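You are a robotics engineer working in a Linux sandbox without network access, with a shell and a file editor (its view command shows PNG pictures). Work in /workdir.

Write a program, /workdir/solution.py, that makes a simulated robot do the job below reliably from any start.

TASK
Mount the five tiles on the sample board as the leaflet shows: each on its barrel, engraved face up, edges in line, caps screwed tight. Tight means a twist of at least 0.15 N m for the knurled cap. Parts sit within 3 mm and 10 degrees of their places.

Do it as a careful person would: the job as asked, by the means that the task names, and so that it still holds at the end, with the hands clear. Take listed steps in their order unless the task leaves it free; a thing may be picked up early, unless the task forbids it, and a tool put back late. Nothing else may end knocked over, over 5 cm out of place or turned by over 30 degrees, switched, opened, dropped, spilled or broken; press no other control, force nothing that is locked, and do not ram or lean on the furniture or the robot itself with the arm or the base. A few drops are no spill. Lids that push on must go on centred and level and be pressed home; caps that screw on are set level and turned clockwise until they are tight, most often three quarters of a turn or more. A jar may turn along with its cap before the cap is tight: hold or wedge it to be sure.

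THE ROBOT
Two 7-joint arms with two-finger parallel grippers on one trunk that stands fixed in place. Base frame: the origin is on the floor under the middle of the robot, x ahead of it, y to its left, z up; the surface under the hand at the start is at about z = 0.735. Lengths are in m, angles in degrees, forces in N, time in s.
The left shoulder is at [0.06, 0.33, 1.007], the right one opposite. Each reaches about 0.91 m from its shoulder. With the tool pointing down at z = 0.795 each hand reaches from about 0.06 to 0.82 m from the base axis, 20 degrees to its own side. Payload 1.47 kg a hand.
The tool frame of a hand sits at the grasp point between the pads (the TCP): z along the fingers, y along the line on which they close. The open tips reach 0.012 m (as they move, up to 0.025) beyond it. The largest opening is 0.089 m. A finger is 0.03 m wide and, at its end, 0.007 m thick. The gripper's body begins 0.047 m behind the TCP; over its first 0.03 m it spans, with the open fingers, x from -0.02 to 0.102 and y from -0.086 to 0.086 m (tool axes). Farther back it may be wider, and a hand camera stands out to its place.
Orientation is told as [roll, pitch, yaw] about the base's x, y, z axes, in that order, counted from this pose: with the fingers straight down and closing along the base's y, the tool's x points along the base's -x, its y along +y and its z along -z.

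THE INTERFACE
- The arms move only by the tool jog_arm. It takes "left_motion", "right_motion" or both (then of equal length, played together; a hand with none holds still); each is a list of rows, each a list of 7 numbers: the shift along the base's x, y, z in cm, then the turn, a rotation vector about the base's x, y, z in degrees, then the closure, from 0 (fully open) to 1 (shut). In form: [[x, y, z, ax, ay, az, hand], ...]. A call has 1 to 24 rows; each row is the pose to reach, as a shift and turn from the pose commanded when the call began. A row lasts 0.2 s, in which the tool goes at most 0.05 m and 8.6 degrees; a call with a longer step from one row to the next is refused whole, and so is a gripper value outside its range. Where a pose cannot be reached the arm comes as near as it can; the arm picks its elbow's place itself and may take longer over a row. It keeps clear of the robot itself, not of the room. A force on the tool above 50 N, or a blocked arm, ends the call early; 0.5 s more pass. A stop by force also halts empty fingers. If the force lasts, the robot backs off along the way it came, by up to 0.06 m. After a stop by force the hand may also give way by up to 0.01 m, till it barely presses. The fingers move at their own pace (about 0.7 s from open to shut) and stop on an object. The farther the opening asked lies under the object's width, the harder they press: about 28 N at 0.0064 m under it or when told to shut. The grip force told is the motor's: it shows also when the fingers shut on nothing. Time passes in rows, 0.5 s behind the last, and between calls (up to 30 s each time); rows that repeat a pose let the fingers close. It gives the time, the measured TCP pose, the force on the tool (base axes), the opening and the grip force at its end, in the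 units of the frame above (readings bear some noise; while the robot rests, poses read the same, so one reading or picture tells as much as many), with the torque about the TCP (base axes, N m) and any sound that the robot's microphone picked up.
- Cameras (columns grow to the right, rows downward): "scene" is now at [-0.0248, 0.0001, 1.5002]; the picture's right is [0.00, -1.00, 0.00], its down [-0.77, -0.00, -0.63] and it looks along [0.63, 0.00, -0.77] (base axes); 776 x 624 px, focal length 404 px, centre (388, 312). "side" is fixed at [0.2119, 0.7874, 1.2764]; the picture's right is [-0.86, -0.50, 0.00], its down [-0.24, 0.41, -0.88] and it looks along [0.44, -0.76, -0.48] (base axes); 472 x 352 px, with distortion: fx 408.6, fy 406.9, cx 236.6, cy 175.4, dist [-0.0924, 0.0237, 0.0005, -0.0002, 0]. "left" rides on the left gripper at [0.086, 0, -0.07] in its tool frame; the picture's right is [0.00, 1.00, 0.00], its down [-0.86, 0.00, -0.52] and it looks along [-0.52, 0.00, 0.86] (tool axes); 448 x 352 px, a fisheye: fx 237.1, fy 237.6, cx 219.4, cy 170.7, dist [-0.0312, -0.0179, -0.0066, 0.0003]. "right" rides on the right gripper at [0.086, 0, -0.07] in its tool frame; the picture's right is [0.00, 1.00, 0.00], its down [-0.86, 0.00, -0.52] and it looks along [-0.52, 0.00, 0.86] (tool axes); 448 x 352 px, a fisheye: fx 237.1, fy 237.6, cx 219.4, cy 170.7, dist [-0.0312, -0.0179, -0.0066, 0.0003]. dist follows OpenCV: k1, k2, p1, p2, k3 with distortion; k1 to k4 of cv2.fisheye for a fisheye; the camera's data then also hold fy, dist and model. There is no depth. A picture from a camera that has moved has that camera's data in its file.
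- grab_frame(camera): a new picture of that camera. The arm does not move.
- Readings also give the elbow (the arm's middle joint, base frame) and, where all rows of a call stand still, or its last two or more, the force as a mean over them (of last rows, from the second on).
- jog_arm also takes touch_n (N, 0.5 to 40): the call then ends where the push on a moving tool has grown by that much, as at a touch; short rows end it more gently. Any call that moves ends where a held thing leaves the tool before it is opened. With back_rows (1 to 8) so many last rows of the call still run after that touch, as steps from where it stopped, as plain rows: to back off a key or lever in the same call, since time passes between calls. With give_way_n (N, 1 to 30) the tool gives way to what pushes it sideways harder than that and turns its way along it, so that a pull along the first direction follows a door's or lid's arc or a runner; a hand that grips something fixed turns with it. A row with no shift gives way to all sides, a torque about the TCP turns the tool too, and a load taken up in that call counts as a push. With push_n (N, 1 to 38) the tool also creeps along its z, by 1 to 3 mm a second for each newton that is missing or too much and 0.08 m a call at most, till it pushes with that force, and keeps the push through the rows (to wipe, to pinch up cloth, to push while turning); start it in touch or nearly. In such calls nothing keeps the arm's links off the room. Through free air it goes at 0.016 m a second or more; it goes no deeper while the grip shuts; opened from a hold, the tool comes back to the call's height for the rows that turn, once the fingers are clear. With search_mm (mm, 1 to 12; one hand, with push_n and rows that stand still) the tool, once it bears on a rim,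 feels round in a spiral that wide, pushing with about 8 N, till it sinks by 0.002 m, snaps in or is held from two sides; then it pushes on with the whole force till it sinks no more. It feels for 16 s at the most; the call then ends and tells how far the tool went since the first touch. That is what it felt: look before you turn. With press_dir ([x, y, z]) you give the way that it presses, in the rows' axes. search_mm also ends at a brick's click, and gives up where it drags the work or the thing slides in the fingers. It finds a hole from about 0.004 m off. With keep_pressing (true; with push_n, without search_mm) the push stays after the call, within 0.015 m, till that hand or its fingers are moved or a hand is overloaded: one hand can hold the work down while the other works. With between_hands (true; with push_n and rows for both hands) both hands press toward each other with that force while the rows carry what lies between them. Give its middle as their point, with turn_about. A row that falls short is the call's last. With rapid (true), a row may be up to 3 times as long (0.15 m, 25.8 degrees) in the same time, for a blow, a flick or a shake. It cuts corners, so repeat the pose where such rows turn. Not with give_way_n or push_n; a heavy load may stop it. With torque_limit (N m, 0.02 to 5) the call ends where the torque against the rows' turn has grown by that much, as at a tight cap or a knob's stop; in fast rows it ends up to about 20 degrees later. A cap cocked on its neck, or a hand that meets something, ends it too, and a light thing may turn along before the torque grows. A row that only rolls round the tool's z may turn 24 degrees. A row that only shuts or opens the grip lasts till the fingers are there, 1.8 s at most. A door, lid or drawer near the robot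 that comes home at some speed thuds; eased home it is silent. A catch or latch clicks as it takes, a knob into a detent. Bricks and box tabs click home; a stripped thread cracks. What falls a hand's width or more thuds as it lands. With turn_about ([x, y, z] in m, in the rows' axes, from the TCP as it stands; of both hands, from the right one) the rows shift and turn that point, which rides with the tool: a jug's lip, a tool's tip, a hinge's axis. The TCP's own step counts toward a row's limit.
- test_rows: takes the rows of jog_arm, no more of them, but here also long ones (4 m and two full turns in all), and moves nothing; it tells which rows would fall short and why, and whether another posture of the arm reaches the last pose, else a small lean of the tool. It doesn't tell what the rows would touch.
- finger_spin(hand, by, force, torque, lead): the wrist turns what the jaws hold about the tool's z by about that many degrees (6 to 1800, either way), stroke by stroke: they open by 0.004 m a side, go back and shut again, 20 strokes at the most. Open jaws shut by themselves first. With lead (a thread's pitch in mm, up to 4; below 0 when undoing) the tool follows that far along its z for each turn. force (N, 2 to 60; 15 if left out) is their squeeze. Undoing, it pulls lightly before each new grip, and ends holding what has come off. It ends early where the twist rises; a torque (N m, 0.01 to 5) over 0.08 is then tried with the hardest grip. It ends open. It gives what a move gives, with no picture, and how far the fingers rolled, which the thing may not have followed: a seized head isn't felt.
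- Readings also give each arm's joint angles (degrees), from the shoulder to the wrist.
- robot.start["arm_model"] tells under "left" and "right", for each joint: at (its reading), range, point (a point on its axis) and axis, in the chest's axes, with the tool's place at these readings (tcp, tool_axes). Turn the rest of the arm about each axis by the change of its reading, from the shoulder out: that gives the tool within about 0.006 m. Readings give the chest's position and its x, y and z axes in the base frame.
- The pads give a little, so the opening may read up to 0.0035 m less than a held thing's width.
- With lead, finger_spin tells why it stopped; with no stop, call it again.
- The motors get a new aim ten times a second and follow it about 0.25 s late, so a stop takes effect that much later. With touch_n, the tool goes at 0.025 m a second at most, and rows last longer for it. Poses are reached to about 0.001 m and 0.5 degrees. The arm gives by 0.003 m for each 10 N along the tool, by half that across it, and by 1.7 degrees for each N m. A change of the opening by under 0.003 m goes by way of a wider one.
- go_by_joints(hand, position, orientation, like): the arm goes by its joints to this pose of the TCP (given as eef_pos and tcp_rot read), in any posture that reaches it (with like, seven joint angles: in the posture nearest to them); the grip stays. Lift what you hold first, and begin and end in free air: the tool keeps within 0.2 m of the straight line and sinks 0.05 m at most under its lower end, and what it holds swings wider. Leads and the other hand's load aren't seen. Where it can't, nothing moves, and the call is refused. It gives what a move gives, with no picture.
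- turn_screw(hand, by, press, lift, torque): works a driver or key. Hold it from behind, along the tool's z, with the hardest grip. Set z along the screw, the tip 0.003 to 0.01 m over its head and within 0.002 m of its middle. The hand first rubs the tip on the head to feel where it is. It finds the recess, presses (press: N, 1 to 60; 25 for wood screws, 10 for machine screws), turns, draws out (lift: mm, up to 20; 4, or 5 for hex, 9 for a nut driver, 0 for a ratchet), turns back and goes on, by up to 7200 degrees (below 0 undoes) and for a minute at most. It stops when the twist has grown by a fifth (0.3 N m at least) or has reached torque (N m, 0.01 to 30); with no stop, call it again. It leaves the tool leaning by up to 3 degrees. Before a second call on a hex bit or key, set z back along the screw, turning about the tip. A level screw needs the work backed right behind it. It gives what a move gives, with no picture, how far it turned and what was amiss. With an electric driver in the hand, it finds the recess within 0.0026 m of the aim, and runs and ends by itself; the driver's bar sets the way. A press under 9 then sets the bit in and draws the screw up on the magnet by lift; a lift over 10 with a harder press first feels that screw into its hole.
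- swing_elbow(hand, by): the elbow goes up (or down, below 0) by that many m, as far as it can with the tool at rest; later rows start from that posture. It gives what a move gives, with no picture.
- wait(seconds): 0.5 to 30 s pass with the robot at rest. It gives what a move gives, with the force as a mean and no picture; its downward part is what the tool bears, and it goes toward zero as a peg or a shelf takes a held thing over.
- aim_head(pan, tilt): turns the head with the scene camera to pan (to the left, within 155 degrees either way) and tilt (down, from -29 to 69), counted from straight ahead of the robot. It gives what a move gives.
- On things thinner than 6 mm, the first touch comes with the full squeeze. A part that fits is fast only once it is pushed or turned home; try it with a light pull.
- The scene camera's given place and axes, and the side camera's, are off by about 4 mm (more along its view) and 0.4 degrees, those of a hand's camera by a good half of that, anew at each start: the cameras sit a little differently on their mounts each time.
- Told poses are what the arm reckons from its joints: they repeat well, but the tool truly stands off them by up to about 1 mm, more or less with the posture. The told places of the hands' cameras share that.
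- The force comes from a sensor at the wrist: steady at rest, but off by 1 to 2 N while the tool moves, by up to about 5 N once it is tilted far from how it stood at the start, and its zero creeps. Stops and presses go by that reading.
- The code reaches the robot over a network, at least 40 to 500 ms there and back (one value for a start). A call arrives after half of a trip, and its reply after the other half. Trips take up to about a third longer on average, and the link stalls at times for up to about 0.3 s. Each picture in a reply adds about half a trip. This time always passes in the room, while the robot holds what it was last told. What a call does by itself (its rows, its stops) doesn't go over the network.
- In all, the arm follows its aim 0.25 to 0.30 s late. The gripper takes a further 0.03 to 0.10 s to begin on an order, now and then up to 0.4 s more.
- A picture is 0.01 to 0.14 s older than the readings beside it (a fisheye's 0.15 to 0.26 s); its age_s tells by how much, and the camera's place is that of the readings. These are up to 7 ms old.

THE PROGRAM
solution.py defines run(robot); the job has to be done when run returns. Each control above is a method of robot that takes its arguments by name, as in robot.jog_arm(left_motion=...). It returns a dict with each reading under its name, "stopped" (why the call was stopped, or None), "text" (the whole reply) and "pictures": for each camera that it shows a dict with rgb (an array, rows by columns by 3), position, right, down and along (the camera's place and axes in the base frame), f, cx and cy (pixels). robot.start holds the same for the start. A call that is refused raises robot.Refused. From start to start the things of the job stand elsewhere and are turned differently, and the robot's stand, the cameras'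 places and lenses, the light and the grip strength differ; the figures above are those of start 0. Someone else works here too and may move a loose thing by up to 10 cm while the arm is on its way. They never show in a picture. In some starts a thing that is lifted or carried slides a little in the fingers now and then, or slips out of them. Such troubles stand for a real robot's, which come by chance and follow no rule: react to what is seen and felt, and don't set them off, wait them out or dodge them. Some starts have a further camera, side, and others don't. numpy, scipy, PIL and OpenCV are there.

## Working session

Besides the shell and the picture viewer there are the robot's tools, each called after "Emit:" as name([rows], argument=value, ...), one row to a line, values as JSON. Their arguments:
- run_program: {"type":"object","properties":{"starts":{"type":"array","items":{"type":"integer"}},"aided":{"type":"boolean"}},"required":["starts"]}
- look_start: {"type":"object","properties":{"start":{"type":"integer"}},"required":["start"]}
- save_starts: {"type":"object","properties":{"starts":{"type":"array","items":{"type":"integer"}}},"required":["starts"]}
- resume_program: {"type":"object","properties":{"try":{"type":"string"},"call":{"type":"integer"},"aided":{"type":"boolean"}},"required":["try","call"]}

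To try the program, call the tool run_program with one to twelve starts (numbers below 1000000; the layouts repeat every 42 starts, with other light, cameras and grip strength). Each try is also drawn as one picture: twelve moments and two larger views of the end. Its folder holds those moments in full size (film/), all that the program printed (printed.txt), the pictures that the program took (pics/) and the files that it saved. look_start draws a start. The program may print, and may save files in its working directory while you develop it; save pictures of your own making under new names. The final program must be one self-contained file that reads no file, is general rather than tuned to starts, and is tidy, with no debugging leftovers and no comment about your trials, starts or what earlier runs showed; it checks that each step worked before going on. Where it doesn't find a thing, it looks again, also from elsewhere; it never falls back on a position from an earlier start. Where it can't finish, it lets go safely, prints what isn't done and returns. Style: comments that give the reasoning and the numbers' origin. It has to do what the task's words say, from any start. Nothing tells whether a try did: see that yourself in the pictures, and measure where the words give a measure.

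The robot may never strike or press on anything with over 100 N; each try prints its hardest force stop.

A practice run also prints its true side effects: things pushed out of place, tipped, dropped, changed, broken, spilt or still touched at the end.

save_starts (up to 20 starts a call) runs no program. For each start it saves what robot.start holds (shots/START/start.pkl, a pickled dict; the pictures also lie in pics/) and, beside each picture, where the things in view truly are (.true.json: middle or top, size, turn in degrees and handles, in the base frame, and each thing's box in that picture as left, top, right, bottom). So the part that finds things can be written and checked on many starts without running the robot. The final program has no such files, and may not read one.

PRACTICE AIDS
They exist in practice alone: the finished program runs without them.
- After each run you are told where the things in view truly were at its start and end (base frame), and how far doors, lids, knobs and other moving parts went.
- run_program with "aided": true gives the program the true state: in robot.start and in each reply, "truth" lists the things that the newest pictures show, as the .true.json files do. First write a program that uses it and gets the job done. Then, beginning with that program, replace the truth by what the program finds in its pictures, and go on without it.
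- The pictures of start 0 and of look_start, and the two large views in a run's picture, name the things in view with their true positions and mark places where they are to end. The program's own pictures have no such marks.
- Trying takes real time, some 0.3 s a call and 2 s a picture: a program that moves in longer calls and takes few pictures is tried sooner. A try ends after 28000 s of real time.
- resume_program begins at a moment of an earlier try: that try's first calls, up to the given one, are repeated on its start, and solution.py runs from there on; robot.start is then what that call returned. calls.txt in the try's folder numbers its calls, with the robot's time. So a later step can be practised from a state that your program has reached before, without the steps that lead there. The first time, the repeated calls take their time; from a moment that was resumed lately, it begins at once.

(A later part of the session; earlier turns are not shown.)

```bash
cd /workdir; cat src/b_fit.py src/b_prism.py
```

```text
def find_edges(view, points, normals, reach, to_table):
    """The strongest colour step within `reach` of each outline point, across the outline."""
    pixels = view.project(points)
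    along = view.project(points + at_height(turned(normals, 90) * 1e-3, 0)) - pixels
    along /= norm(along)[:, None] + 1e-9
    across = turned(along, 90)
    per_mm = np.sum((view.project(points + at_height(normals * 1e-3, 0)) - pixels) * across, 1)
    across *= np.sign(per_mm)[:, None]
    width = np.clip(abs(per_mm) * reach * 1e3, 1.5, 14)
    s = np.arange(-width.max() - 3, width.max() + 3, 0.25)
    lines = pixels[:, None] + s[:, None] * across[:, None]
    samples = [view.pixels(lines + k * along[:, None]) for k in (-1, 0, 1)]
    profile, usable = sum(rgb for rgb, _ in samples) / 3, samples[1][1]
    slope = ndi.gaussian_filter1d(profile, 2.5, axis=1, order=1)
    if to_table and usable[:, 0].any():
        inside = profile[usable[:, 0], 0] + 1
        slope = 3 * (slope[..., 2] - np.median(inside[:, 2] / inside[:, 0]) * slope[..., 0])
    else:
        slope = norm(slope)
    top = (slope == ndi.maximum_filter1d(slope, 3, axis=1)) & (abs(s) <= width[:, None])
    best = np.argmax(slope * top * (1 - 0.5 * (s / width[:, None]) ** 2), 1).clip(8, len(s) - 9)
    each = np.arange(len(points))
    before, peak, after = (slope[each, best + k] for k in (-1, 0, 1))
    offset = s[best] + 0.125 * (before - after) / np.minimum(before - 2 * peak + after, -1e-6)
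    seen = usable[each, np.argmin(abs(s))] & usable[each, best - 8] & usable[each, best + 8]
    return pixels + offset[:, None] * across, across, seen, seen & top[each, best] & (peak > 0.5)


class Fit:
    """An outline laid onto the edges in one or more views."""

    def __init__(self, views, outline, pose, z, reaches, spread, board=False):
        self.outline, self.z = outline, z
        spread = np.r_[spread, np.zeros(11 - len(spread))]
        free = spread > 0
        first = np.r_[pose, np.zeros(8)]
        state = first.copy()
        step = np.zeros(free.sum())

        def misfits(step):
            state[free] = first[free] + step * spread[free]
            found = []
            for view, (pixels, across, _, good) in zip(views, edges):
                if free[5]:
                    view.correct(state[5:])
                found.append(np.sum((view.project(self.points(state)[good]) - pixels[good]) * across[good], 1))
            return np.concatenate(found)

        for reach in reaches:
            points, normals = self.points(state), turned(outline[1], state[2])
            edges = [find_edges(view, points, normals, reach, board) for view in views]
            if board:
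                for view, (_, _, seen, good) in zip(views, edges):
                    away = np.sum((points - view.place)[:, :2] * normals, 1) > 0
                    seen &= away
                    good &= away
            soft = 400 * reach
            result = least_squares(lambda step: np.r_[soft * np.arctan(misfits(step) / soft), step], step)
            step = result.x
            off = misfits(step)
        self.pose, self.grown, self.raised, self.fix = state[:3], state[3], state[4], state[5:]
        self.seen = sum(e[2].sum() for e in edges)
        self.agree = np.sum(abs(off) < 0.8) / max(self.seen, 1)
        self.doubt = np.sqrt(np.diag(np.linalg.inv(result.jac.T @ result.jac))[:2]) * spread[:2]

    def points(self, state):
        return at_height(placed(self.outline[0] + state[3] * self.outline[1], state), self.z + state[4])


class Prism:
    """A part as a wire frame that can be laid into views in any attitude.

    A pose is a row of six: the part's middle, the azimuth and tilt of its axis, and its turn about that axis.
    """

    def __init__(self, kind):
        self.half = 0.0058 if kind == "cap" else HEIGHT[kind] / 2
        angles = np.arange(0, 360, 15.0)
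        rim = direction(angles) * WIDTH[kind] / 2
        if kind in TILES:
            rim /= np.cos(np.radians(angles % 60 - 30))[:, None]
        self.corners = np.array([at_height(rim, z) for z in (self.half, 0, -self.half)])
        side = turned(np.roll(rim, -1, 0) - rim, -90)
        self.normals = at_height(side / norm(side)[:, None], 0)

    @staticmethod
    def axes(poses):
        return Rotation.from_euler("ZYZ", poses[..., 3:], degrees=True).as_matrix()

    def depth(self, poses):
        """How far the part reaches below its middle."""
        return -np.min(self.axes(poses)[..., 2, :] @ self.corners.reshape(-1, 3).T, -1)

    def score(self, views, poses, blur=1.0):
        """For each pose, the mean edge strength along the lines that the views would show of it."""
        axes, scores = self.axes(poses), []
        points = poses[:, None, :3] + self.corners.reshape(-1, 3) @ axes.transpose(0, 2, 1)
        for view in views:
            eye = np.einsum("ni,nij->nj", view.place - poses[:, :3], axes)
            side = eye @ self.normals.T > np.sum(self.normals * self.corners[1], 1)
            rims = [(side ^ face) + 0.4 * (side & face) for face in (eye[:, 2:] > self.half, eye[:, 2:] < -self.half)]
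            flanks = side ^ np.roll(side, 1, 1)
            top, waist, bottom = view.project(points).astype(np.float32).reshape(-1, 3, 24, 2).swapaxes(0, 1)
            start = np.hstack([top, bottom, top, bottom])
            end = np.hstack([np.roll(top, -1, 1), np.roll(bottom, -1, 1), waist, waist])
            (du, dv), (u, v) = np.moveaxis(end - start, -1, 0), np.moveaxis(end + start, -1, 0) / 2
            length = np.hypot(du, dv) + 1e-6
            weight = np.hstack([*rims, flanks, flanks]) * length
            cos, sin, usable = np.moveaxis(cv2.remap(view.edges(blur), u, v, cv2.INTER_LINEAR), -1, 0)
            along = (cos * (dv * dv - du * du) - 2 * sin * du * dv) / length ** 2
            scores.append(np.sum(weight * (along + 0.25 * (1 - usable)), 1) / weight.sum(1))
        return np.mean(scores, 0)
```

```bash
cd /workdir; cat src/c_see.py src/c_stray.py
```

```text
TILE_SHADES = {"white": (0.35, 0.38, -0.01), "beige": (0.10, 0.85, 0.07), "black": (-0.92, 0.38, -0.03),
               "red": (-0.63, 1.30, -0.52), "teal": (-0.50, -0.42, 0.33), None: (0, 0, 0)}
RIM = {"short barrel": 0.0119, "tall barrel": 0.0119, "cap": 0.0105}


class Part:
    """`foot` is the height of the underside, `axis` the way that the face which belongs on top looks."""

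    def __init__(self, kind, xy, yaw=0.0, foot=TABLE, axis=UP):
        self.kind, self.xy, self.yaw, self.foot, self.axis = kind, np.array(xy, float), yaw, foot, axis
        self.top = foot + HEIGHT[kind]
        self.radius = 0.031 if kind in TILES else 0.012
        self.sure = False

    def distance(self, xy):
        if self.kind in TILES:
            return np.max(abs((xy - self.xy) @ direction(self.yaw + np.array([30, 90, 150])).T), -1) - 0.027
        return norm(xy - self.xy) - self.radius

    def hull(self):
        angles = self.yaw + np.arange(0, 360, 60 if self.kind in TILES else 20)
        return np.vstack([at_height(self.xy + (self.radius + 0.002) * direction(angles), z) for z in (self.foot, self.top)])


def ring(view, xy, radii, z):
    """Shades in 36 directions round a point, each the median over the radii."""
    rgb, usable = view.sample(at_height(xy + np.array(radii)[:, None, None] * direction(np.arange(0, 360, 10)), z))
    return shades(np.median(rgb, 0)), usable.all(0)


def contrast(view, xy, inner, outer, z):
    (inside, a), (outside, b) = ring(view, xy, inner, z), ring(view, xy, outer, z)
    return np.median((inside - outside)[a & b], 0) if np.sum(a & b) >= 12 else np.zeros(3)


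def tile_colour(view, xy, z):
    seen = contrast(view, xy, np.arange(0.008, 0.025, 0.002), (0.039, 0.041, 0.043), z)
    return min(TILE_SHADES, key=lambda name: norm((seen - TILE_SHADES[name]) * (0.5, 1, 2)))


def board_distance(xy, board):
    return np.max(abs(turned(xy - board[:2], -board[2])) - BOARD_HALF, -1)


def lettering_in_front(view, board):
    """How much brighter the front margin is than the back one, where the lettering would be."""
    x, y = np.meshgrid(np.linspace(-0.08, 0.08, 80), np.linspace(0.048, 0.060, 7))
    bright = []
    for side in (-1, 1):
        rgb, usable = view.sample(at_height(placed(np.stack([x, side * y], -1), board), BOARD_TOP))
        strip = np.where(usable, shades(rgb)[..., 0], np.nan)[:, usable.all(0)]
        bright.append(np.median(np.ptp(strip, axis=0)) if strip.size else 0)
    return bright[0] - bright[1]


class Survey:
    """The table as the head camera shows it."""

    def __init__(self, view):
        self.view = view
        self.plan = plan = Plan(view, (0.70, 0.1), (0.46, 0.85), 0.002, TABLE + 0.006)
        tint = cv2.GaussianBlur(shades(plan.rgb)[..., 1:], (0, 0), 1.5)
        middle = plan.usable & (abs(plan.xy - (0.6, 0.1)) < (0.2, 0.45)).all(-1)
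        usual = np.median(tint[middle], 0)
        for _ in range(2):
            alike = plan.usable & (norm(tint - usual) < 0.13) & (plan.rgb.min(-1) < 235)
            self.bare = self.largest(ndi.binary_opening(alike, iterations=2))
            weight = self.bare.astype(np.float32)[..., None]
            usual = cv2.blur(tint * weight, (61, 61)) / (cv2.blur(weight, (61, 61))[..., None] + 1e-6)
        self.warmer, self.greener = np.moveaxis(tint - np.where(usual == 0, np.median(tint[middle], 0), usual), -1, 0)
        table = np.zeros(self.bare.shape, np.uint8)
        cv2.fillConvexPoly(table, cv2.convexHull(cv2.findNonZero(self.bare.astype(np.uint8))), 1)
        self.table = table > 0

    @staticmethod
    def largest(mask):
        labels, count = ndi.label(mask)
        return labels == 1 + np.argmax(np.bincount(labels.ravel(), minlength=2)[1:])

    def at(self, image, xy):
        column, row = np.moveaxis((np.asarray(xy) - self.plan.xy[0, 0]) / self.plan.step, -1, 0)
        return ndi.map_coordinates(image, [np.atleast_1d(row), np.atleast_1d(column)], order=0,
                                   mode="nearest").reshape(np.shape(row))

    def find_board(self):
        plan = Plan(self.view, (0.62, 0.1), (0.42, 0.6), 0.003, BOARD_TOP, blur=1.3)
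        score, yaw = plan.match(BOARD_OUTLINE, range(0, 180, 3))
        points, normals = BOARD_OUTLINE
        for i in plan.peaks(score, 0.45, 0.03):
            pose = np.r_[plan.xy[i], yaw[i]]
            inside, outside = (self.at(self.bare, placed(points + d * normals, pose)).mean() for d in (-0.02, 0.025))
            if inside < 0.1 and outside > 0.6:
                pose = Fit([self.view], BOARD_OUTLINE, pose, BOARD_TOP, (0.008, 0.004), (0.01, 0.01, 3), True).pose
                return pose + (0, 0, 180 * (lettering_in_front(self.view, pose) < 0))
        return None

    def map_room(self, board):
        """Finds the leaflet's foot and the distance of every spot to the big things and the table's edge."""
        off_board = board_distance(self.plan.xy, board) > 0.03
        covered = ndi.binary_fill_holes(self.table & ~self.bare & off_board).astype(np.uint8)
        big = cv2.morphologyEx(covered, cv2.MORPH_OPEN, cv2.getStructuringElement(cv2.MORPH_ELLIPSE, (45, 45)))
        big = cv2.dilate(big, np.ones((15, 15), np.uint8)) & covered
        self.to_clutter = cv2.distanceTransform(1 - big, cv2.DIST_L2, 5) * self.plan.step
        self.to_edge = cv2.distanceTransform(self.table.astype(np.uint8), cv2.DIST_L2, 5) * self.plan.step
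        paper = ndi.binary_opening((big > 0) & (self.greener < 0.08), iterations=5)
        hull = cv2.convexHull(cv2.findNonZero(self.largest(paper).astype(np.uint8)))
        corners = cv2.approxPolyDP(hull, 6, True)[:, 0] * self.plan.step + self.plan.xy[0, 0]
        sides = zip(corners, np.roll(corners, 1, 0))
        a, b = max(sides, key=lambda s: abs(s[1][1] - s[0][1]) * ((s[0][0] + s[1][0]) / 2 < corners[:, 0].mean()))
        self.leaflet = np.r_[(a + b) / 2, wrap(np.degrees(np.arctan2(*(b - a)[::-1])) - 90, 180)]
        self.leaflet_half = max(norm(b - a) / 2, 0.21)

    def open_table(self, xy, board, margin):
        return ((self.at(self.to_clutter, xy) > margin) & (self.at(self.to_edge, xy) > 0)
                & (board_distance(xy, board) > margin))

    def find_parts(self, board):
        plan, parts = self.plan, []
        score, yaw = plan.match(TILE_OUTLINE, range(0, 60, 10))
        for i in plan.peaks(score, 0.5, 0.02):
            colour = self.open_table(plan.xy[i], board, 0.015) and tile_colour(self.view, plan.xy[i], TABLE + 0.008)
            if colour and all(p.kind != colour and norm(p.xy - plan.xy[i]) > 0.045 for p in parts):
                parts.append(Part(colour, plan.xy[i], yaw[i]))
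        spots = self.warmer - ndi.grey_opening(self.warmer, size=21)
        for i in plan.peaks(cv2.GaussianBlur(spots, (0, 0), 2), 0.08, 0.012):
            xy = plan.xy[i] + (self.view.place[:2] - plan.xy[i]) * 0.012 / (self.view.place[2] - TABLE)
            alone = max(self.at(self.bare, plan.xy[i] + circle_outline(r)[0]).mean() for r in (0.02, 0.026)) > 0.5
            if alone and self.to_edge[i] > 0.015 and self.open_table(plan.xy[i], board, 0.006) and all(
                    norm(p.xy - plan.xy[i]) > p.radius + 0.004 and norm(p.xy - xy) > 0.02 for p in parts):
                parts.append(Part(None, xy))
        return parts


def engraving(view, pose, z):
    """How strongly a tile's face varies across the hexagons round its middle, and along them."""
    rings = np.arange(0.35, 0.9, 0.02)[:, None, None] * TILE_OUTLINE[0]
    bright = shades(view.sample(at_height(placed(rings, pose), z))[0])[..., 0]
    fine = bright - cv2.GaussianBlur(bright, (0, 0), 1.5, sigmaY=4)
    lines = np.median(fine, 1, keepdims=True)
    return lines.std(), np.median([sector.std() for sector in np.array_split(fine - lines, 6, 1)])


def identify_tile(views, xy, yaw):
    z = TABLE + 0.008
    colour = tile_colour(views[-1], xy, z)
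    if colour is None:
        return None
    fit = Fit(views, TILE_OUTLINE, [*xy, yaw], z, (0.003, 0.002, 0.0012), (0.005, 0.005, 5, 0.0003, 0.001))
    lines, marks = engraving(views[-1], fit.pose, z + fit.raised)
    engraved = marks > 0.05 or lines > 0.01
    dbg('  tile', colour, fit.pose, 'agree', fit.agree, fit.seen, 'raised', fit.raised * 1e3, 'lines', lines, 'marks', marks)  #DBG
    if fit.agree < (0.6 if engraved else 0.8):
        return None
    if engraved and colour in ("white", "beige"):
        colour = "beige" if marks > 0.06 else "white"
    return Part(colour, fit.pose[:2], fit.pose[2], axis=UP if engraved else -UP)


def identify_round(views, xy):
    """`xy` is where the last view puts the part's top if that is 14 mm high; the other views tell the true height."""
    eye, standing, lying = views[-1].place, {}, 0
    shifts = np.mgrid[-3:3.1:0.75, -3:3.1:0.75, -1.5:1.6:1.5, :1, :1, :1].reshape(6, -1).T * 0.001
    attitudes = np.mgrid[-6:6.1:1.5, -6:6.1:1.5, :1, :180:15, 90:91, :1].reshape(6, -1).T * (0.001, 0.001, 0, 1, 1, 0)
    for kind in RIM:
        prism, z = Prism(kind), TABLE + HEIGHT[kind]
        top = eye[:2] + (xy - eye[:2]) * (eye[2] - z) / (eye[2] - TABLE - 0.014)
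        poses = np.r_[top, z - prism.half, 0, 0, 0] + shifts
        scores = prism.score(views, poses)
        standing[kind] = scores.max(), poses[scores.argmax(), :2]
        lying = max(lying, prism.score(views, np.r_[xy, TABLE + WIDTH[kind] / 2, 0, 0, 0] + attitudes).max())
    kind = max(standing, key=lambda k: standing[k][0])
    score, xy = standing[kind]
    fit = Fit(views, circle_outline(RIM[kind]), [*xy, 0], TABLE + HEIGHT[kind], (0.0015, 0.001), (0.005, 0.005, 0, 0.001, 0.001))
    xy, z = fit.pose[:2], fit.z + fit.raised
    spokes = np.arange(0.0005, 0.0056, 0.0005)[:, None, None] * direction(np.arange(0, 360, 15))
    rough = max((np.ptp(shades(rgb)[..., 0].mean(1)) for rgb, usable in
                 (view.sample(at_height(xy + spokes, z)) for view in views) if usable.all()), default=0)
    dbg('  round', xy, kind, np.array([s[0] for s in standing.values()]), 'lying', lying, 'r', (RIM[kind] + fit.grown) * 1e3, 'raised', fit.raised * 1e3, 'rough', rough)  #DBG
    if score < max(lying + 0.04, 0.4):
        return None
    if kind == "tall barrel":
        return Part(kind, xy)
    if rough < 0.15:
        return Part("cap", xy)
    if rough < 0.45 or score < 0.52:
        return None
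    return Part("short barrel", xy) if RIM[kind] + fit.grown > 0.0113 else Part("cap", xy, axis=-UP)


def parts_in_views(views, centre, half):
    """The parts that stand on the table round a point; they are sought in the last view and tested in all."""
    view, parts = views[-1], []

    def candidates(plan, score, apart):
        for i in plan.peaks(score, 0.55, apart):
            if abs(plan.xy[i] - centre).max() <= half and all(p.distance(plan.xy[i]) > 0.006 for p in parts if p):
                yield i

    plan = Plan(view, centre, half + 0.035, 0.001, TABLE + 0.008)
    score, yaw = plan.match(TILE_OUTLINE, range(0, 60, 5))
    for i in candidates(plan, score, 0.03):
        parts.append(identify_tile(views, plan.xy[i], yaw[i]))
    z = TABLE + 0.014
    plan = Plan(view, centre, half + 0.035, 0.001, z)
    score = np.max([plan.match(circle_outline(r))[0] for r in (0.0105, 0.0119, 0.013)], 0)
    for i in candidates(plan, score, 0.006):
        if contrast(view, plan.xy[i], (0.006, 0.007, 0.008, 0.009), (0.016, 0.018, 0.020), z)[1] > 0.1:
            parts.append(identify_round(views, plan.xy[i]))
    return [p for p in parts if p]


def find_stray(views, kind, centre, half, allowed):
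    """A dropped part in whatever attitude it came to rest, or None; `allowed` tells which poses count."""
    prism, random, count = Prism(kind), np.random.default_rng(0), 30000
    floors = (TABLE, TABLE, BOARD_TOP, BOARD_TOP, BOARD_TOP + 0.022, BOARD_TOP + 0.036)
    tilts = (0, 12, 22) if kind in TILES else (0, 40, 90, 90)
    poses = np.c_[centre + random.uniform(-half, half, (count, 2)), random.choice(floors, count),
                  random.uniform(0, 360, count), random.choice(tilts, count), random.uniform(0, 60, count)]
    poses[:, 2] += prism.depth(poses)
    for spread in (4, 3, 3, 2, 2, 1.5, 1.5, 1, 1, 0.7, 0.5, 0.4):
        poses = poses[(poses[:, 2] - prism.depth(poses) > TABLE - 0.003) & allowed(poses)]
        if not len(poses):
            return None
        propped = poses[:, 4] % 90 != 0
        scores = prism.score(views, poses, 2.0 if spread >= 2 else 1.0) - 0.06 * propped
        order = np.argsort(-scores)
        # The best pose of each cell breeds, so that one lucky guess does not crowd out the others.
        cells = np.round(poses[order][:, [0, 1, 2, 4]] / (0.004, 0.004, 0.004, 30))
        best = order[np.sort(np.unique(cells, axis=0, return_index=True)[1])]
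        score, pose = scores[best[0]], poses[best[0]]
        parents = best[(random.random(2000) ** 2 * min(len(best), 50 * spread)).astype(int)]
        noise = random.normal(size=(2000, 6)) * spread * random.random((2000, 1)) * (0.001, 0.001, 0.001, 8, 3, 2)
        noise[:, 4] *= propped[parents]
        noise[:, 5] -= noise[:, 3]
        poses = np.r_[poses[best[:100]], poses[parents] + noise]
    dbg('  stray', kind, 'score', score, pose[:3], pose[3:])  #DBG
    if score < 0.42:
        return None
    axes = prism.axes(pose)
    foot = pose[2] - min(prism.depth(pose), 0.009) - 0.001
    return Part(kind, pose[:2], azimuth(axes[:, 0 if kind in TILES else 2]), max(foot, TABLE), axes[:, 2])
```

```bash
cd /workdir; cat src/d_arm.py src/e_bench.py src/f_screw.py
```

```text
SHOULDER = {"left": np.array([0.06, 0.33, 1.007]), "right": np.array([0.06, -0.33, 1.007])}
WIDEST = 0.0887
TRAVEL = 0.836
AIM = 0.865
LEANS = range(0, 46, 3)
TIPPING = {False: (-10, 70), True: (-22, 80)}


class Setback(Exception):
    """A step went wrong in a way that calls for looking again and another attempt."""


class Slip(Setback):
    """A part has left the fingers somewhere between two points."""

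    def __init__(self, kind, start, end):
        super().__init__(f"the {kind} has slipped out of the fingers")
        self.kind, self.path = kind, np.linspace(start[:2], end[:2], 3)


def tool_axes(heading, lean):
    """Heading is the way the camera side points; a lean lifts that side and points the fingers outward."""
    return Rotation.from_euler("yz", [-lean, heading], degrees=True).as_matrix() @ np.diag([1.0, -1.0, -1.0])


def tip_length(width):
    """How far the fingertips reach beyond the TCP: the fingers swing on 55 mm links."""
    return np.sqrt(0.055 ** 2 - (width / 2 - 0.0089) ** 2) - 0.030


def grip_offset(kind, heading, lean):
    """From the middle of a part's underside to the TCP that holds it."""
    along = -0.008 * min(max(lean / 15, -lean / 10), 1) if lean >= 0 or kind not in TILES else 0.006
    sine = np.sin(np.radians(lean))
    height = 0.002 + 0.015 * abs(sine) + along * sine
    return height * UP - tool_axes(heading, lean) @ (along, 0, tip_length(WIDTH[kind]))


def hand_points(width):
    """Corners of the fingers, the gripper's body and the camera, in the tool frame."""
    tip, half = tip_length(width), width / 2
    rows = [(x, half + out, tip - up) for x in (-0.015, 0, 0.015)
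            for out, up in ((0, 0), (0.007, 0), (0.012, 0.015), (0.022, 0.04))]
    rows += [(x, half + 0.042, -0.047) for x in (-0.02, 0.02)]
    rows += [(0.105, 0.025, -0.047), (0.115, 0.025, -0.09), (0.05, 0.06, -0.11)]
    rows += [(-0.05, y, z) for y in (0.012, 0.035, 0.05) for z in np.arange(-0.09, -0.26, -0.02)]
    return np.array([(x, side * y, z) for x, y, z in rows for side in (-1, 1)])


class Arm:
    def __init__(self, robot, side):
        self.robot, self.side, self.shoulder = robot, side, SHOULDER[side]
        self.reply = robot.start
        self.closure = 0.0
        self.camera_fix = np.zeros(6)
        self.parked = False
        self.held = self.offset = self.gripped = None
        self.aim = self.position

    def read(self, name):
        return np.array(self.reply[f"{self.side}_{name}"], float)

    @property
    def position(self):
        return self.read("eef_pos")

    @property
    def axes(self):
        return Rotation.from_euler("xyz", self.read("tcp_rot"), degrees=True).as_matrix() @ tool_axes(180, 0)

    @property
    def heading(self):
        return np.degrees(np.arctan2(self.axes[0, 1], -self.axes[1, 1]))

    @property
    def lean(self):
        return np.degrees(np.arcsin(self.axes[2, 0]))

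    @property
    def width(self):
        return float(self.read("gripper_width"))

    def bearing(self, point):
        return azimuth(point[:2] - self.shoulder[:2])

    def reaches(self, position, heading, lean):
        z = tool_axes(heading, lean)[:, 2]
        wrist = position - 0.247 * z - self.shoulder
        along = wrist @ z
        return np.hypot(norm(wrist - along * z) - 0.076, along) <= 0.640

    def can_grip(self, kind, xy, heading, lean):
        """Whether the arm reaches a part at this spot, from the table up to the travel height."""
        offset = grip_offset(kind, heading, lean)
        return all(self.reaches(np.r_[xy + offset[:2], z], heading, lean) for z in (TABLE + offset[2], TRAVEL + 0.005))

    def least_lean(self, kind, xy, swing=0):
        """The least lean with which the arm reaches a spot, turned by `swing` from its bearing; None if none does."""
        return next((lean for lean in LEANS if self.can_grip(kind, xy, self.bearing(xy) + swing, lean)), None)

    def jog(self, rows, **options):
        """Rows of a shift in m and a turn in degrees; returns why the call was stopped, if it was."""
        start, self.aim = self.position, self.aim + rows[-1][:3]
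        rows = [[*(100 * np.array(row[:3], float)).tolist(), *map(float, row[3:]), self.closure] for row in rows]
        self.reply = self.robot.jog_arm(**{f"{self.side}_motion": rows}, **options)
        self.parked = False
        lag = self.position - self.aim
        if self.reply["stopped"] or "out of reach" in self.reply["text"] or {"push_n", "turn_about"} & set(options):
            self.aim = self.position
        elif norm(self.read("wrist_force")) < 2 and norm(lag) < 0.002:
            self.aim = self.aim + 0.2 * lag
        note(self, 'jog', len(rows), options)  #DBG
        if self.held and self.width < self.gripped - 0.005:
            part, self.held = self.held, None
            raise Slip(part.kind, start, self.position)
        return self.reply["stopped"]

    def way(self, position, heading=None, lean=None, step=0.045):
        """The positions and axes, one per row, on the straight way to a pose."""
        heading0, lean0 = self.heading, self.lean
        heading, lean = heading0 if heading is None else heading, lean0 if lean is None else lean
        bearing0, bearing = self.bearing(self.aim), self.bearing(position)
        turn = wrap(heading - bearing) - wrap(heading0 - bearing0) + bearing - bearing0
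        count = int(max(norm(position - self.aim) / step, np.hypot(turn, lean - lean0) / 7.8)) + 1
        return [(self.aim + t * (position - self.aim), tool_axes(heading0 + t * turn, lean0 + t * (lean - lean0)))
                for t in np.arange(1, count + 1) / count]

    def glide(self, position, heading=None, lean=None, step=0.045, rest=0, **options):
        poses = self.way(position, heading, lean, step)
        poses += poses[-1:] * rest
        for first in range(0, len(poses), 22):
            rows = [[*(place - self.aim), *Rotation.from_matrix(axes @ self.axes.T).as_rotvec(degrees=True)]
                    for place, axes in poses[first:first + 22]]
            if self.jog(rows, **options):
                break
        return self.reply["stopped"]

    def go(self, position, heading=None, lean=None, rest=0):
        """A move through free air, which has to arrive."""
        for _ in range(3):
            stopped = self.glide(position, heading, lean, rest=rest)
            if not stopped and norm(self.position - position) > 0.0025:
                stopped = self.jog([np.zeros(6)] * 3)
            if stopped:
                raise Setback(f"the {self.side} arm was stopped: {stopped}")
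            if norm(self.position - position) <= 0.0025:
                return
            self.aim = self.position
        raise Setback(f"the {self.side} arm fell short")

    def rise(self, z=TRAVEL):
        if self.position[2] < z - 0.003:
            self.go(np.r_[self.aim[:2], z])

    def touch_down(self, position, force, step=0.005):
        """A slow move that ends at a touch; returns whether there was one."""
        return bool(self.glide(position, step=step, touch_n=force))

    def set_opening(self, width):
        self.closure = float(np.clip(1 - width / WIDEST, 0, 1))

    def grip(self, width):
        self.set_opening(width)
        self.jog([np.zeros(6)])

    def take(self, part, width):
        """Shuts the fingers on a part that is this wide between them."""
        self.grip(0)
        if not width - 0.004 < self.width < width + 0.003:
            raise Setback(f"the fingers did not close on the {part.kind}")
        self.held, self.gripped = part, self.width
        self.offset = (at_height(part.xy, part.foot) - self.position) @ self.axes * (1, 0, 1)

    def let_go(self):
        self.held = None
        self.grip(min(self.width + 0.012, WIDEST))

    def park(self):
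        if self.parked:
            return
        sign = np.sign(self.shoulder[1])
        self.rise()
        self.go(np.r_[self.position[:2] - 0.08 * direction(self.bearing(self.position)), max(self.position[2], 0.93)])
        self.reply = self.robot.go_by_joints(hand=self.side, position=[0.25, 0.52 * sign, 1.0],
                                             orientation=[0, 0, -90 * sign], like=[-45, -35, 0, 140, 0, 75, 45])
        note(self, 'park')  #DBG
        self.aim, self.parked = self.position, True

    def view(self):
        """A picture from the hand's camera, without the fingers and what they hold."""
        view = View(self.robot.grab_frame(camera=self.side)["pictures"][self.side], self.camera_fix)
        half, tip = self.width / 2, tip_length(self.width)
        for side in (-1, 1):
            corners = [(x, side * (half + out), z) for x in (-0.017, 0.017)
                       for out, z in ((0, tip + 0.002), (0.013, tip + 0.002), (0, -0.05), (0.04, -0.05))]
            view.hide(self.position + np.array(corners) @ self.axes.T)
        if self.held:
            *xy, foot = self.position + self.axes @ self.offset
            view.hide(Part(self.held.kind, xy, self.heading, foot).hull())
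        return view


FRONT, BACK = TILES[:3], TILES[3:]


def seat_height(kind, stud):
    """The height of a part's underside once it is mounted."""
    barrel = HEIGHT["short barrel" if stud in FRONT else "tall barrel"]
    return BOARD_TOP + (barrel + 0.008 if kind == "cap" else barrel if kind in TILES else 0)


def tip_height(stud):
    return seat_height("cap", stud) + 0.007


class Bench:
    """What is known of the table and the things on it, and where a hand has room among them."""

    def __init__(self):
        self.board = self.survey = None
        self.loose = []      # parts that stand on the table
        self.unclear = []    # places where a part should have stood and none was recognised
        self.mounted = []    # pairs of kind and stud

    def stud(self, name):
        return placed(STUDS[name], self.board)

    def seated(self, kind, stud):
        return Part(kind, self.stud(stud), self.board[2], seat_height(kind, stud))

    def on_studs(self):
        return [self.seated(*step) for step in self.mounted]

    def enter(self, parts, reach=0.02):
        """Lists newly seen parts; they replace what was listed at their places, unless that is the surer."""
        for new in parts:
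            old = [p for p in self.loose if norm(p.xy - new.xy) < reach]
            if new.sure or all(p.kind is None for p in old):
                self.loose = [p for p in self.loose if p not in old] + [new]

    def parts_in(self, views, centre, half):
        return [p for p in parts_in_views(views, centre, half)
                if self.survey.open_table(p.xy, self.board, 0.005) and board_distance(p.xy, self.board) > p.radius]

    def leaflet_gap(self, points):
        behind, beside = np.moveaxis(turned(points[..., :2] - self.survey.leaflet[:2], -self.survey.leaflet[2]), -1, 0)
        return np.maximum(0.4 * (points[..., 2] - TABLE) - behind, abs(beside) - self.survey.leaflet_half - 0.01)

    def gaps(self, points, parts):
        """For each point, its distance from the leaflet, the other big things, the board and the given parts."""
        xy, z = points[:, :2], points[:, 2]
        solids = [(self.survey.at(self.survey.to_clutter, xy), TABLE + 0.03), (board_distance(xy, self.board), BOARD_TOP)]
        solids += [(part.distance(xy), part.top) for part in parts]
        return np.min([self.leaflet_gap(points), *(np.maximum(gap, z - top) for gap, top in solids if top > z.min())], 0)

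    def clearance(self, tcp, heading, lean, width, part=None):
        """The least gap round a hand that is opened for this width, the part itself left aside."""
        points = tcp + hand_points(width + 0.012) @ tool_axes(heading, lean).T
        others = [p for p in self.loose + self.unclear + self.on_studs() if part is None or norm(p.xy - part.xy) > 0.008]
        studs = [np.maximum(norm(points[:, :2] - self.stud(name)) - 0.008, points[:, 2] - tip_height(name)) for name in STUDS]
        return np.min([self.gaps(points, others), *studs])

    def best_grip(self, arm, part, leans):
        """The gap, heading and lean of the roomiest grip on a standing part; all None if it is out of reach."""
        bearing = arm.bearing(part.xy)
        swings = wrap(part.yaw + np.arange(0, 360, 60) - bearing) if part.kind in TILES else np.arange(-130, 131, 10)
        options = []
        for swing in swings[abs(swings) <= 135]:
            heading = bearing + swing
            usable = [lean for lean in leans if arm.can_grip(part.kind, part.xy, heading, lean)]
            for lean in usable[:9:4]:
                tcp = at_height(part.xy, TABLE) + grip_offset(part.kind, heading, lean)
                gap = self.clearance(tcp, heading, lean, WIDTH[part.kind], part)
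                options.append((min(gap, 0.010) - 2e-5 * abs(swing) - 2e-4 * lean, gap, heading, lean))
        return max(options, default=(None,) * 4)[1:]

    def awkward_grips(self, arms, part):
        """Grips on a part in any attitude, as arm, heading, lean and width, the best first."""
        tile = part.kind in TILES
        lying = not tile and abs(part.axis[2]) < 0.85
        options = []
        for arm in arms:
            for turn in range(0, 360, 60 if tile else 90 if lying else 20):
                heading = part.yaw + turn
                swing = abs(wrap(heading - arm.bearing(part.xy)))
                width = HEIGHT[part.kind] if lying and turn % 180 else WIDTH[part.kind]
                leans = [lean for lean in LEANS if arm.can_grip(part.kind, part.xy, heading, lean)][:1]
                tipping = TIPPING[tile][0]
                if (turn == 0 if lying else part.axis[2] < 0) and arm.can_grip(part.kind, part.xy, heading, tipping):
                    leans.append(tipping)
                for lean in leans if swing <= 130 else ():
                    tcp = at_height(part.xy, part.foot) + grip_offset(part.kind, heading, lean)
                    gap = self.clearance(tcp, heading, lean, width, part)
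                    askew = abs(part.axis[:2] @ direction(heading + 90)) if width == WIDTH[part.kind] else abs(part.axis[2])
                    merit = min(gap, 0.005) + 0.004 * (lean < 0) - 2e-4 * max(lean, 0) - 1e-5 * swing - 0.015 * askew
                    options.append((merit - 0.001 * arm.parked, arm, heading, lean, width))
        return [option[1:] for option in sorted(options, key=lambda option: -option[0])]

    def free_spot(self, part, goal, suits):
        """A bare spot on the table, not far off the way from the part's place to the goal, that passes a test."""
        spots = np.mgrid[0.3:0.8:0.015, -0.4:0.6:0.015].reshape(2, -1).T
        room = np.min([board_distance(spots, self.board), self.survey.at(self.survey.to_clutter, spots) - 0.06,
                       self.survey.at(self.survey.to_edge, spots) - 0.01]
                      + [norm(spots - p.xy) - p.radius for p in self.loose + self.unclear], 0) - part.radius
        merit = np.minimum(room, 0.05) - 0.03 * (norm(spots - part.xy) + norm(spots - goal))
        for i in np.argsort(-merit):
            if room[i] > 0.012 and suits(spots[i]):
                return spots[i]
        raise Setback("no free spot on the table")

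    def mounting_leans(self, arms, kind, stud):
        """The arms that serve a stud with the least lean, and that lean."""
        leans = {arm: arm.least_lean(kind, self.stud(stud), 60 if kind == "cap" else 32) for arm in arms}
        least = min((lean for lean in leans.values() if lean is not None), default=None)
        if least is None:
            raise Setback("the stud is out of reach")
        return [arm for arm in arms if leans[arm] == least], least

    def hand_fits(self, arm, kind, stud, heading, lean):
        tcp = at_height(self.stud(stud), seat_height(kind, stud)) + grip_offset(kind, heading, lean)
        points = tcp + hand_points(WIDTH[kind] + 0.012) @ tool_axes(heading, lean).T
        return arm.can_grip(kind, self.stud(stud), heading, lean) and self.leaflet_gap(points).min() > 0.01

    def mounting_turn(self, arm, kind, stud, lean):
        """The heading over a stud, counted from the board's long axis."""
        bearing = arm.bearing(self.stud(stud))
        swings = wrap(self.board[2] + np.arange(0, 360, 60 if kind in TILES else 10) - bearing)
        swings = [s for s in swings if all(abs(s - turn) <= 125 and self.hand_fits(arm, kind, stud, bearing + s - turn, lean)
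                                           for turn in ((0, 30, 60) if kind == "cap" else (0,)))]
        if not swings:
            raise Setback("the hand does not fit over the stud")
        swing = min(swings, key=lambda s: abs(direction(bearing + s - self.board[2])[0]) + 0.002 * abs(s - 30 * (kind == "cap")))
        return bearing + swing - self.board[2]


TIGHT = 0.15
PITCH = 0.001
RUN_DOWN = 1450


class Screwing:
    """Turns one cap on its stud, stroke by stroke; `turned` counts the degrees clockwise since it was set on."""

    def __init__(self, bench, stud):
        self.bench, self.stud = bench, stud
        self.turned, self.tight = 0.0, False
        self.arm = self.lean = self.axis = self.low = self.high = None

    def begin(self, arm, lean):
        """Finds the range of swings that the hand has; it either holds the cap or hovers over it."""
        self.arm, self.lean = arm, lean
        self.axis = (arm.position + arm.axes @ arm.offset)[:2] if arm.held else self.bench.stud(self.stud)
        arm.held = None
        bearing = arm.bearing(self.axis)
        self.low = self.high = self.swing
        while self.low > -136 and self.bench.hand_fits(arm, "cap", self.stud, bearing + self.low - 5, lean):
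            self.low -= 5
        while self.high < 136 and self.bench.hand_fits(arm, "cap", self.stud, bearing + self.high + 5, lean):
            self.high += 5

    @property
    def swing(self):
        return wrap(self.arm.heading - self.arm.bearing(self.axis))

    def roll(self, swing, pitch=0.0, **options):
        """Turns the hand about the stud, to a swing; returns whether it was stopped."""
        while abs(swing - self.swing) > 2:
            step = 8 if self.lean else 23
            angle = np.clip(swing - self.swing, -24 * step, 24 * step)
            count = int(np.ceil(abs(angle) / step))
            if self.lean:
                options["turn_about"] = [*(self.axis - self.arm.position[:2]).tolist(), 0.0]
            if self.arm.jog([[0, 0, a / 360 * pitch, 0, 0, a] for a in np.linspace(0, angle, count + 1)[1:]], **options):
                return True
            if count < 24:
                break
        return False

    def grip_place(self):
        rise = max((RUN_DOWN - self.turned) / 360 * PITCH, 0.0015)
        return at_height(self.axis, seat_height("cap", self.stud) + rise) + grip_offset("cap", self.arm.heading, self.lean)

    def regrip(self, swing):
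        """Takes hold anew at a swing; returns the moment that the sensor tells with the fingers open."""
        arm = self.arm
        if arm.closure == 1:
            arm.let_go()
        arm.go(self.grip_place() + 0.009 * UP, lean=self.lean)
        if self.roll(swing):
            raise Setback("the hand was stopped while turning back")
        arm.go(self.grip_place(), lean=self.lean)
        zero = arm.read("moment")[2]
        arm.grip(0)
        if abs(arm.width - WIDTH["cap"]) > 0.003:
            self.bench.mounted.remove(("cap", self.stud))
            raise Slip("cap", self.axis, self.axis)
        return zero

    def turn(self, angle, pitch=PITCH, **options):
        """Turns the cap by an angle, clockwise above 0; returns whether a stop ended that."""
        start, end = (self.high, self.low) if angle > 0 else (self.low, self.high)
        goal = self.turned + angle
        while abs(goal - self.turned) > 15:
            if self.arm.closure < 1 or abs(self.swing - end) < 30:
                self.regrip(start)
            before = self.swing
            stopped = self.roll(np.clip(before - (goal - self.turned), self.low, self.high), pitch, **options)
            self.turned += before - self.swing
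            dbg('turn', self.stud, round(self.turned), self.arm.read('wrist_force'), self.low, self.high, stopped)  #DBG
            if stopped:
                return True
            if abs(before - self.swing) < 5:
                raise Setback("the hand does not turn")
        return False

    def twist(self):
        """The greatest clockwise twist that the cap bears before the pads slip over its corners."""
        zero, most = self.regrip(self.high), 0.0
        for _ in range(12):
            self.roll(self.swing - 3)
            (dx, dy), (fx, fy, _) = self.arm.position[:2] - self.axis, self.arm.read("wrist_force")
            most = max(most, self.arm.read("moment")[2] - zero + dx * fy - dy * fx)
            if most >= TIGHT + 0.05:
                break
        dbg('TWIST', self.stud, round(self.turned), most)  #DBG
        return most

    def tighten(self):
        while self.turn(RUN_DOWN + 540 - self.turned, torque_limit=0.1) and self.turned < RUN_DOWN - 250:
            if self.twist() > 0.1:
                self.take_off("the cap has jammed on its way down")
            self.turned += 36
        dbg('DOWN', self.stud, round(self.turned))  #DBG
        twists = []
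        while len(twists) < 2 and max(twists, default=0) < TIGHT + 0.05:
            self.turn(700, pitch=0)
            self.turned = RUN_DOWN
            twists.append(self.twist())
        if max(twists) < 0.05:
            self.take_off("the cap does not take its thread")
        if max(twists) < TIGHT:
            raise Setback("the cap does not get tight")
        self.tight = True

    def loosen(self):
        self.tight = False
        self.turn(-200)

    def take_off(self, why):
        """Unscrews the cap, so that it can be set on anew."""
        arm = self.arm
        self.turn(-self.turned - 360)
        self.turned = 0.0
        if not arm.touch_down(arm.position + 0.008 * UP, 3, step=0.002):
            self.bench.mounted.remove(("cap", self.stud))
            arm.take(Part("cap", self.axis, foot=tip_height(self.stud) + 0.005), WIDTH["cap"])
        raise Setback(why)
```

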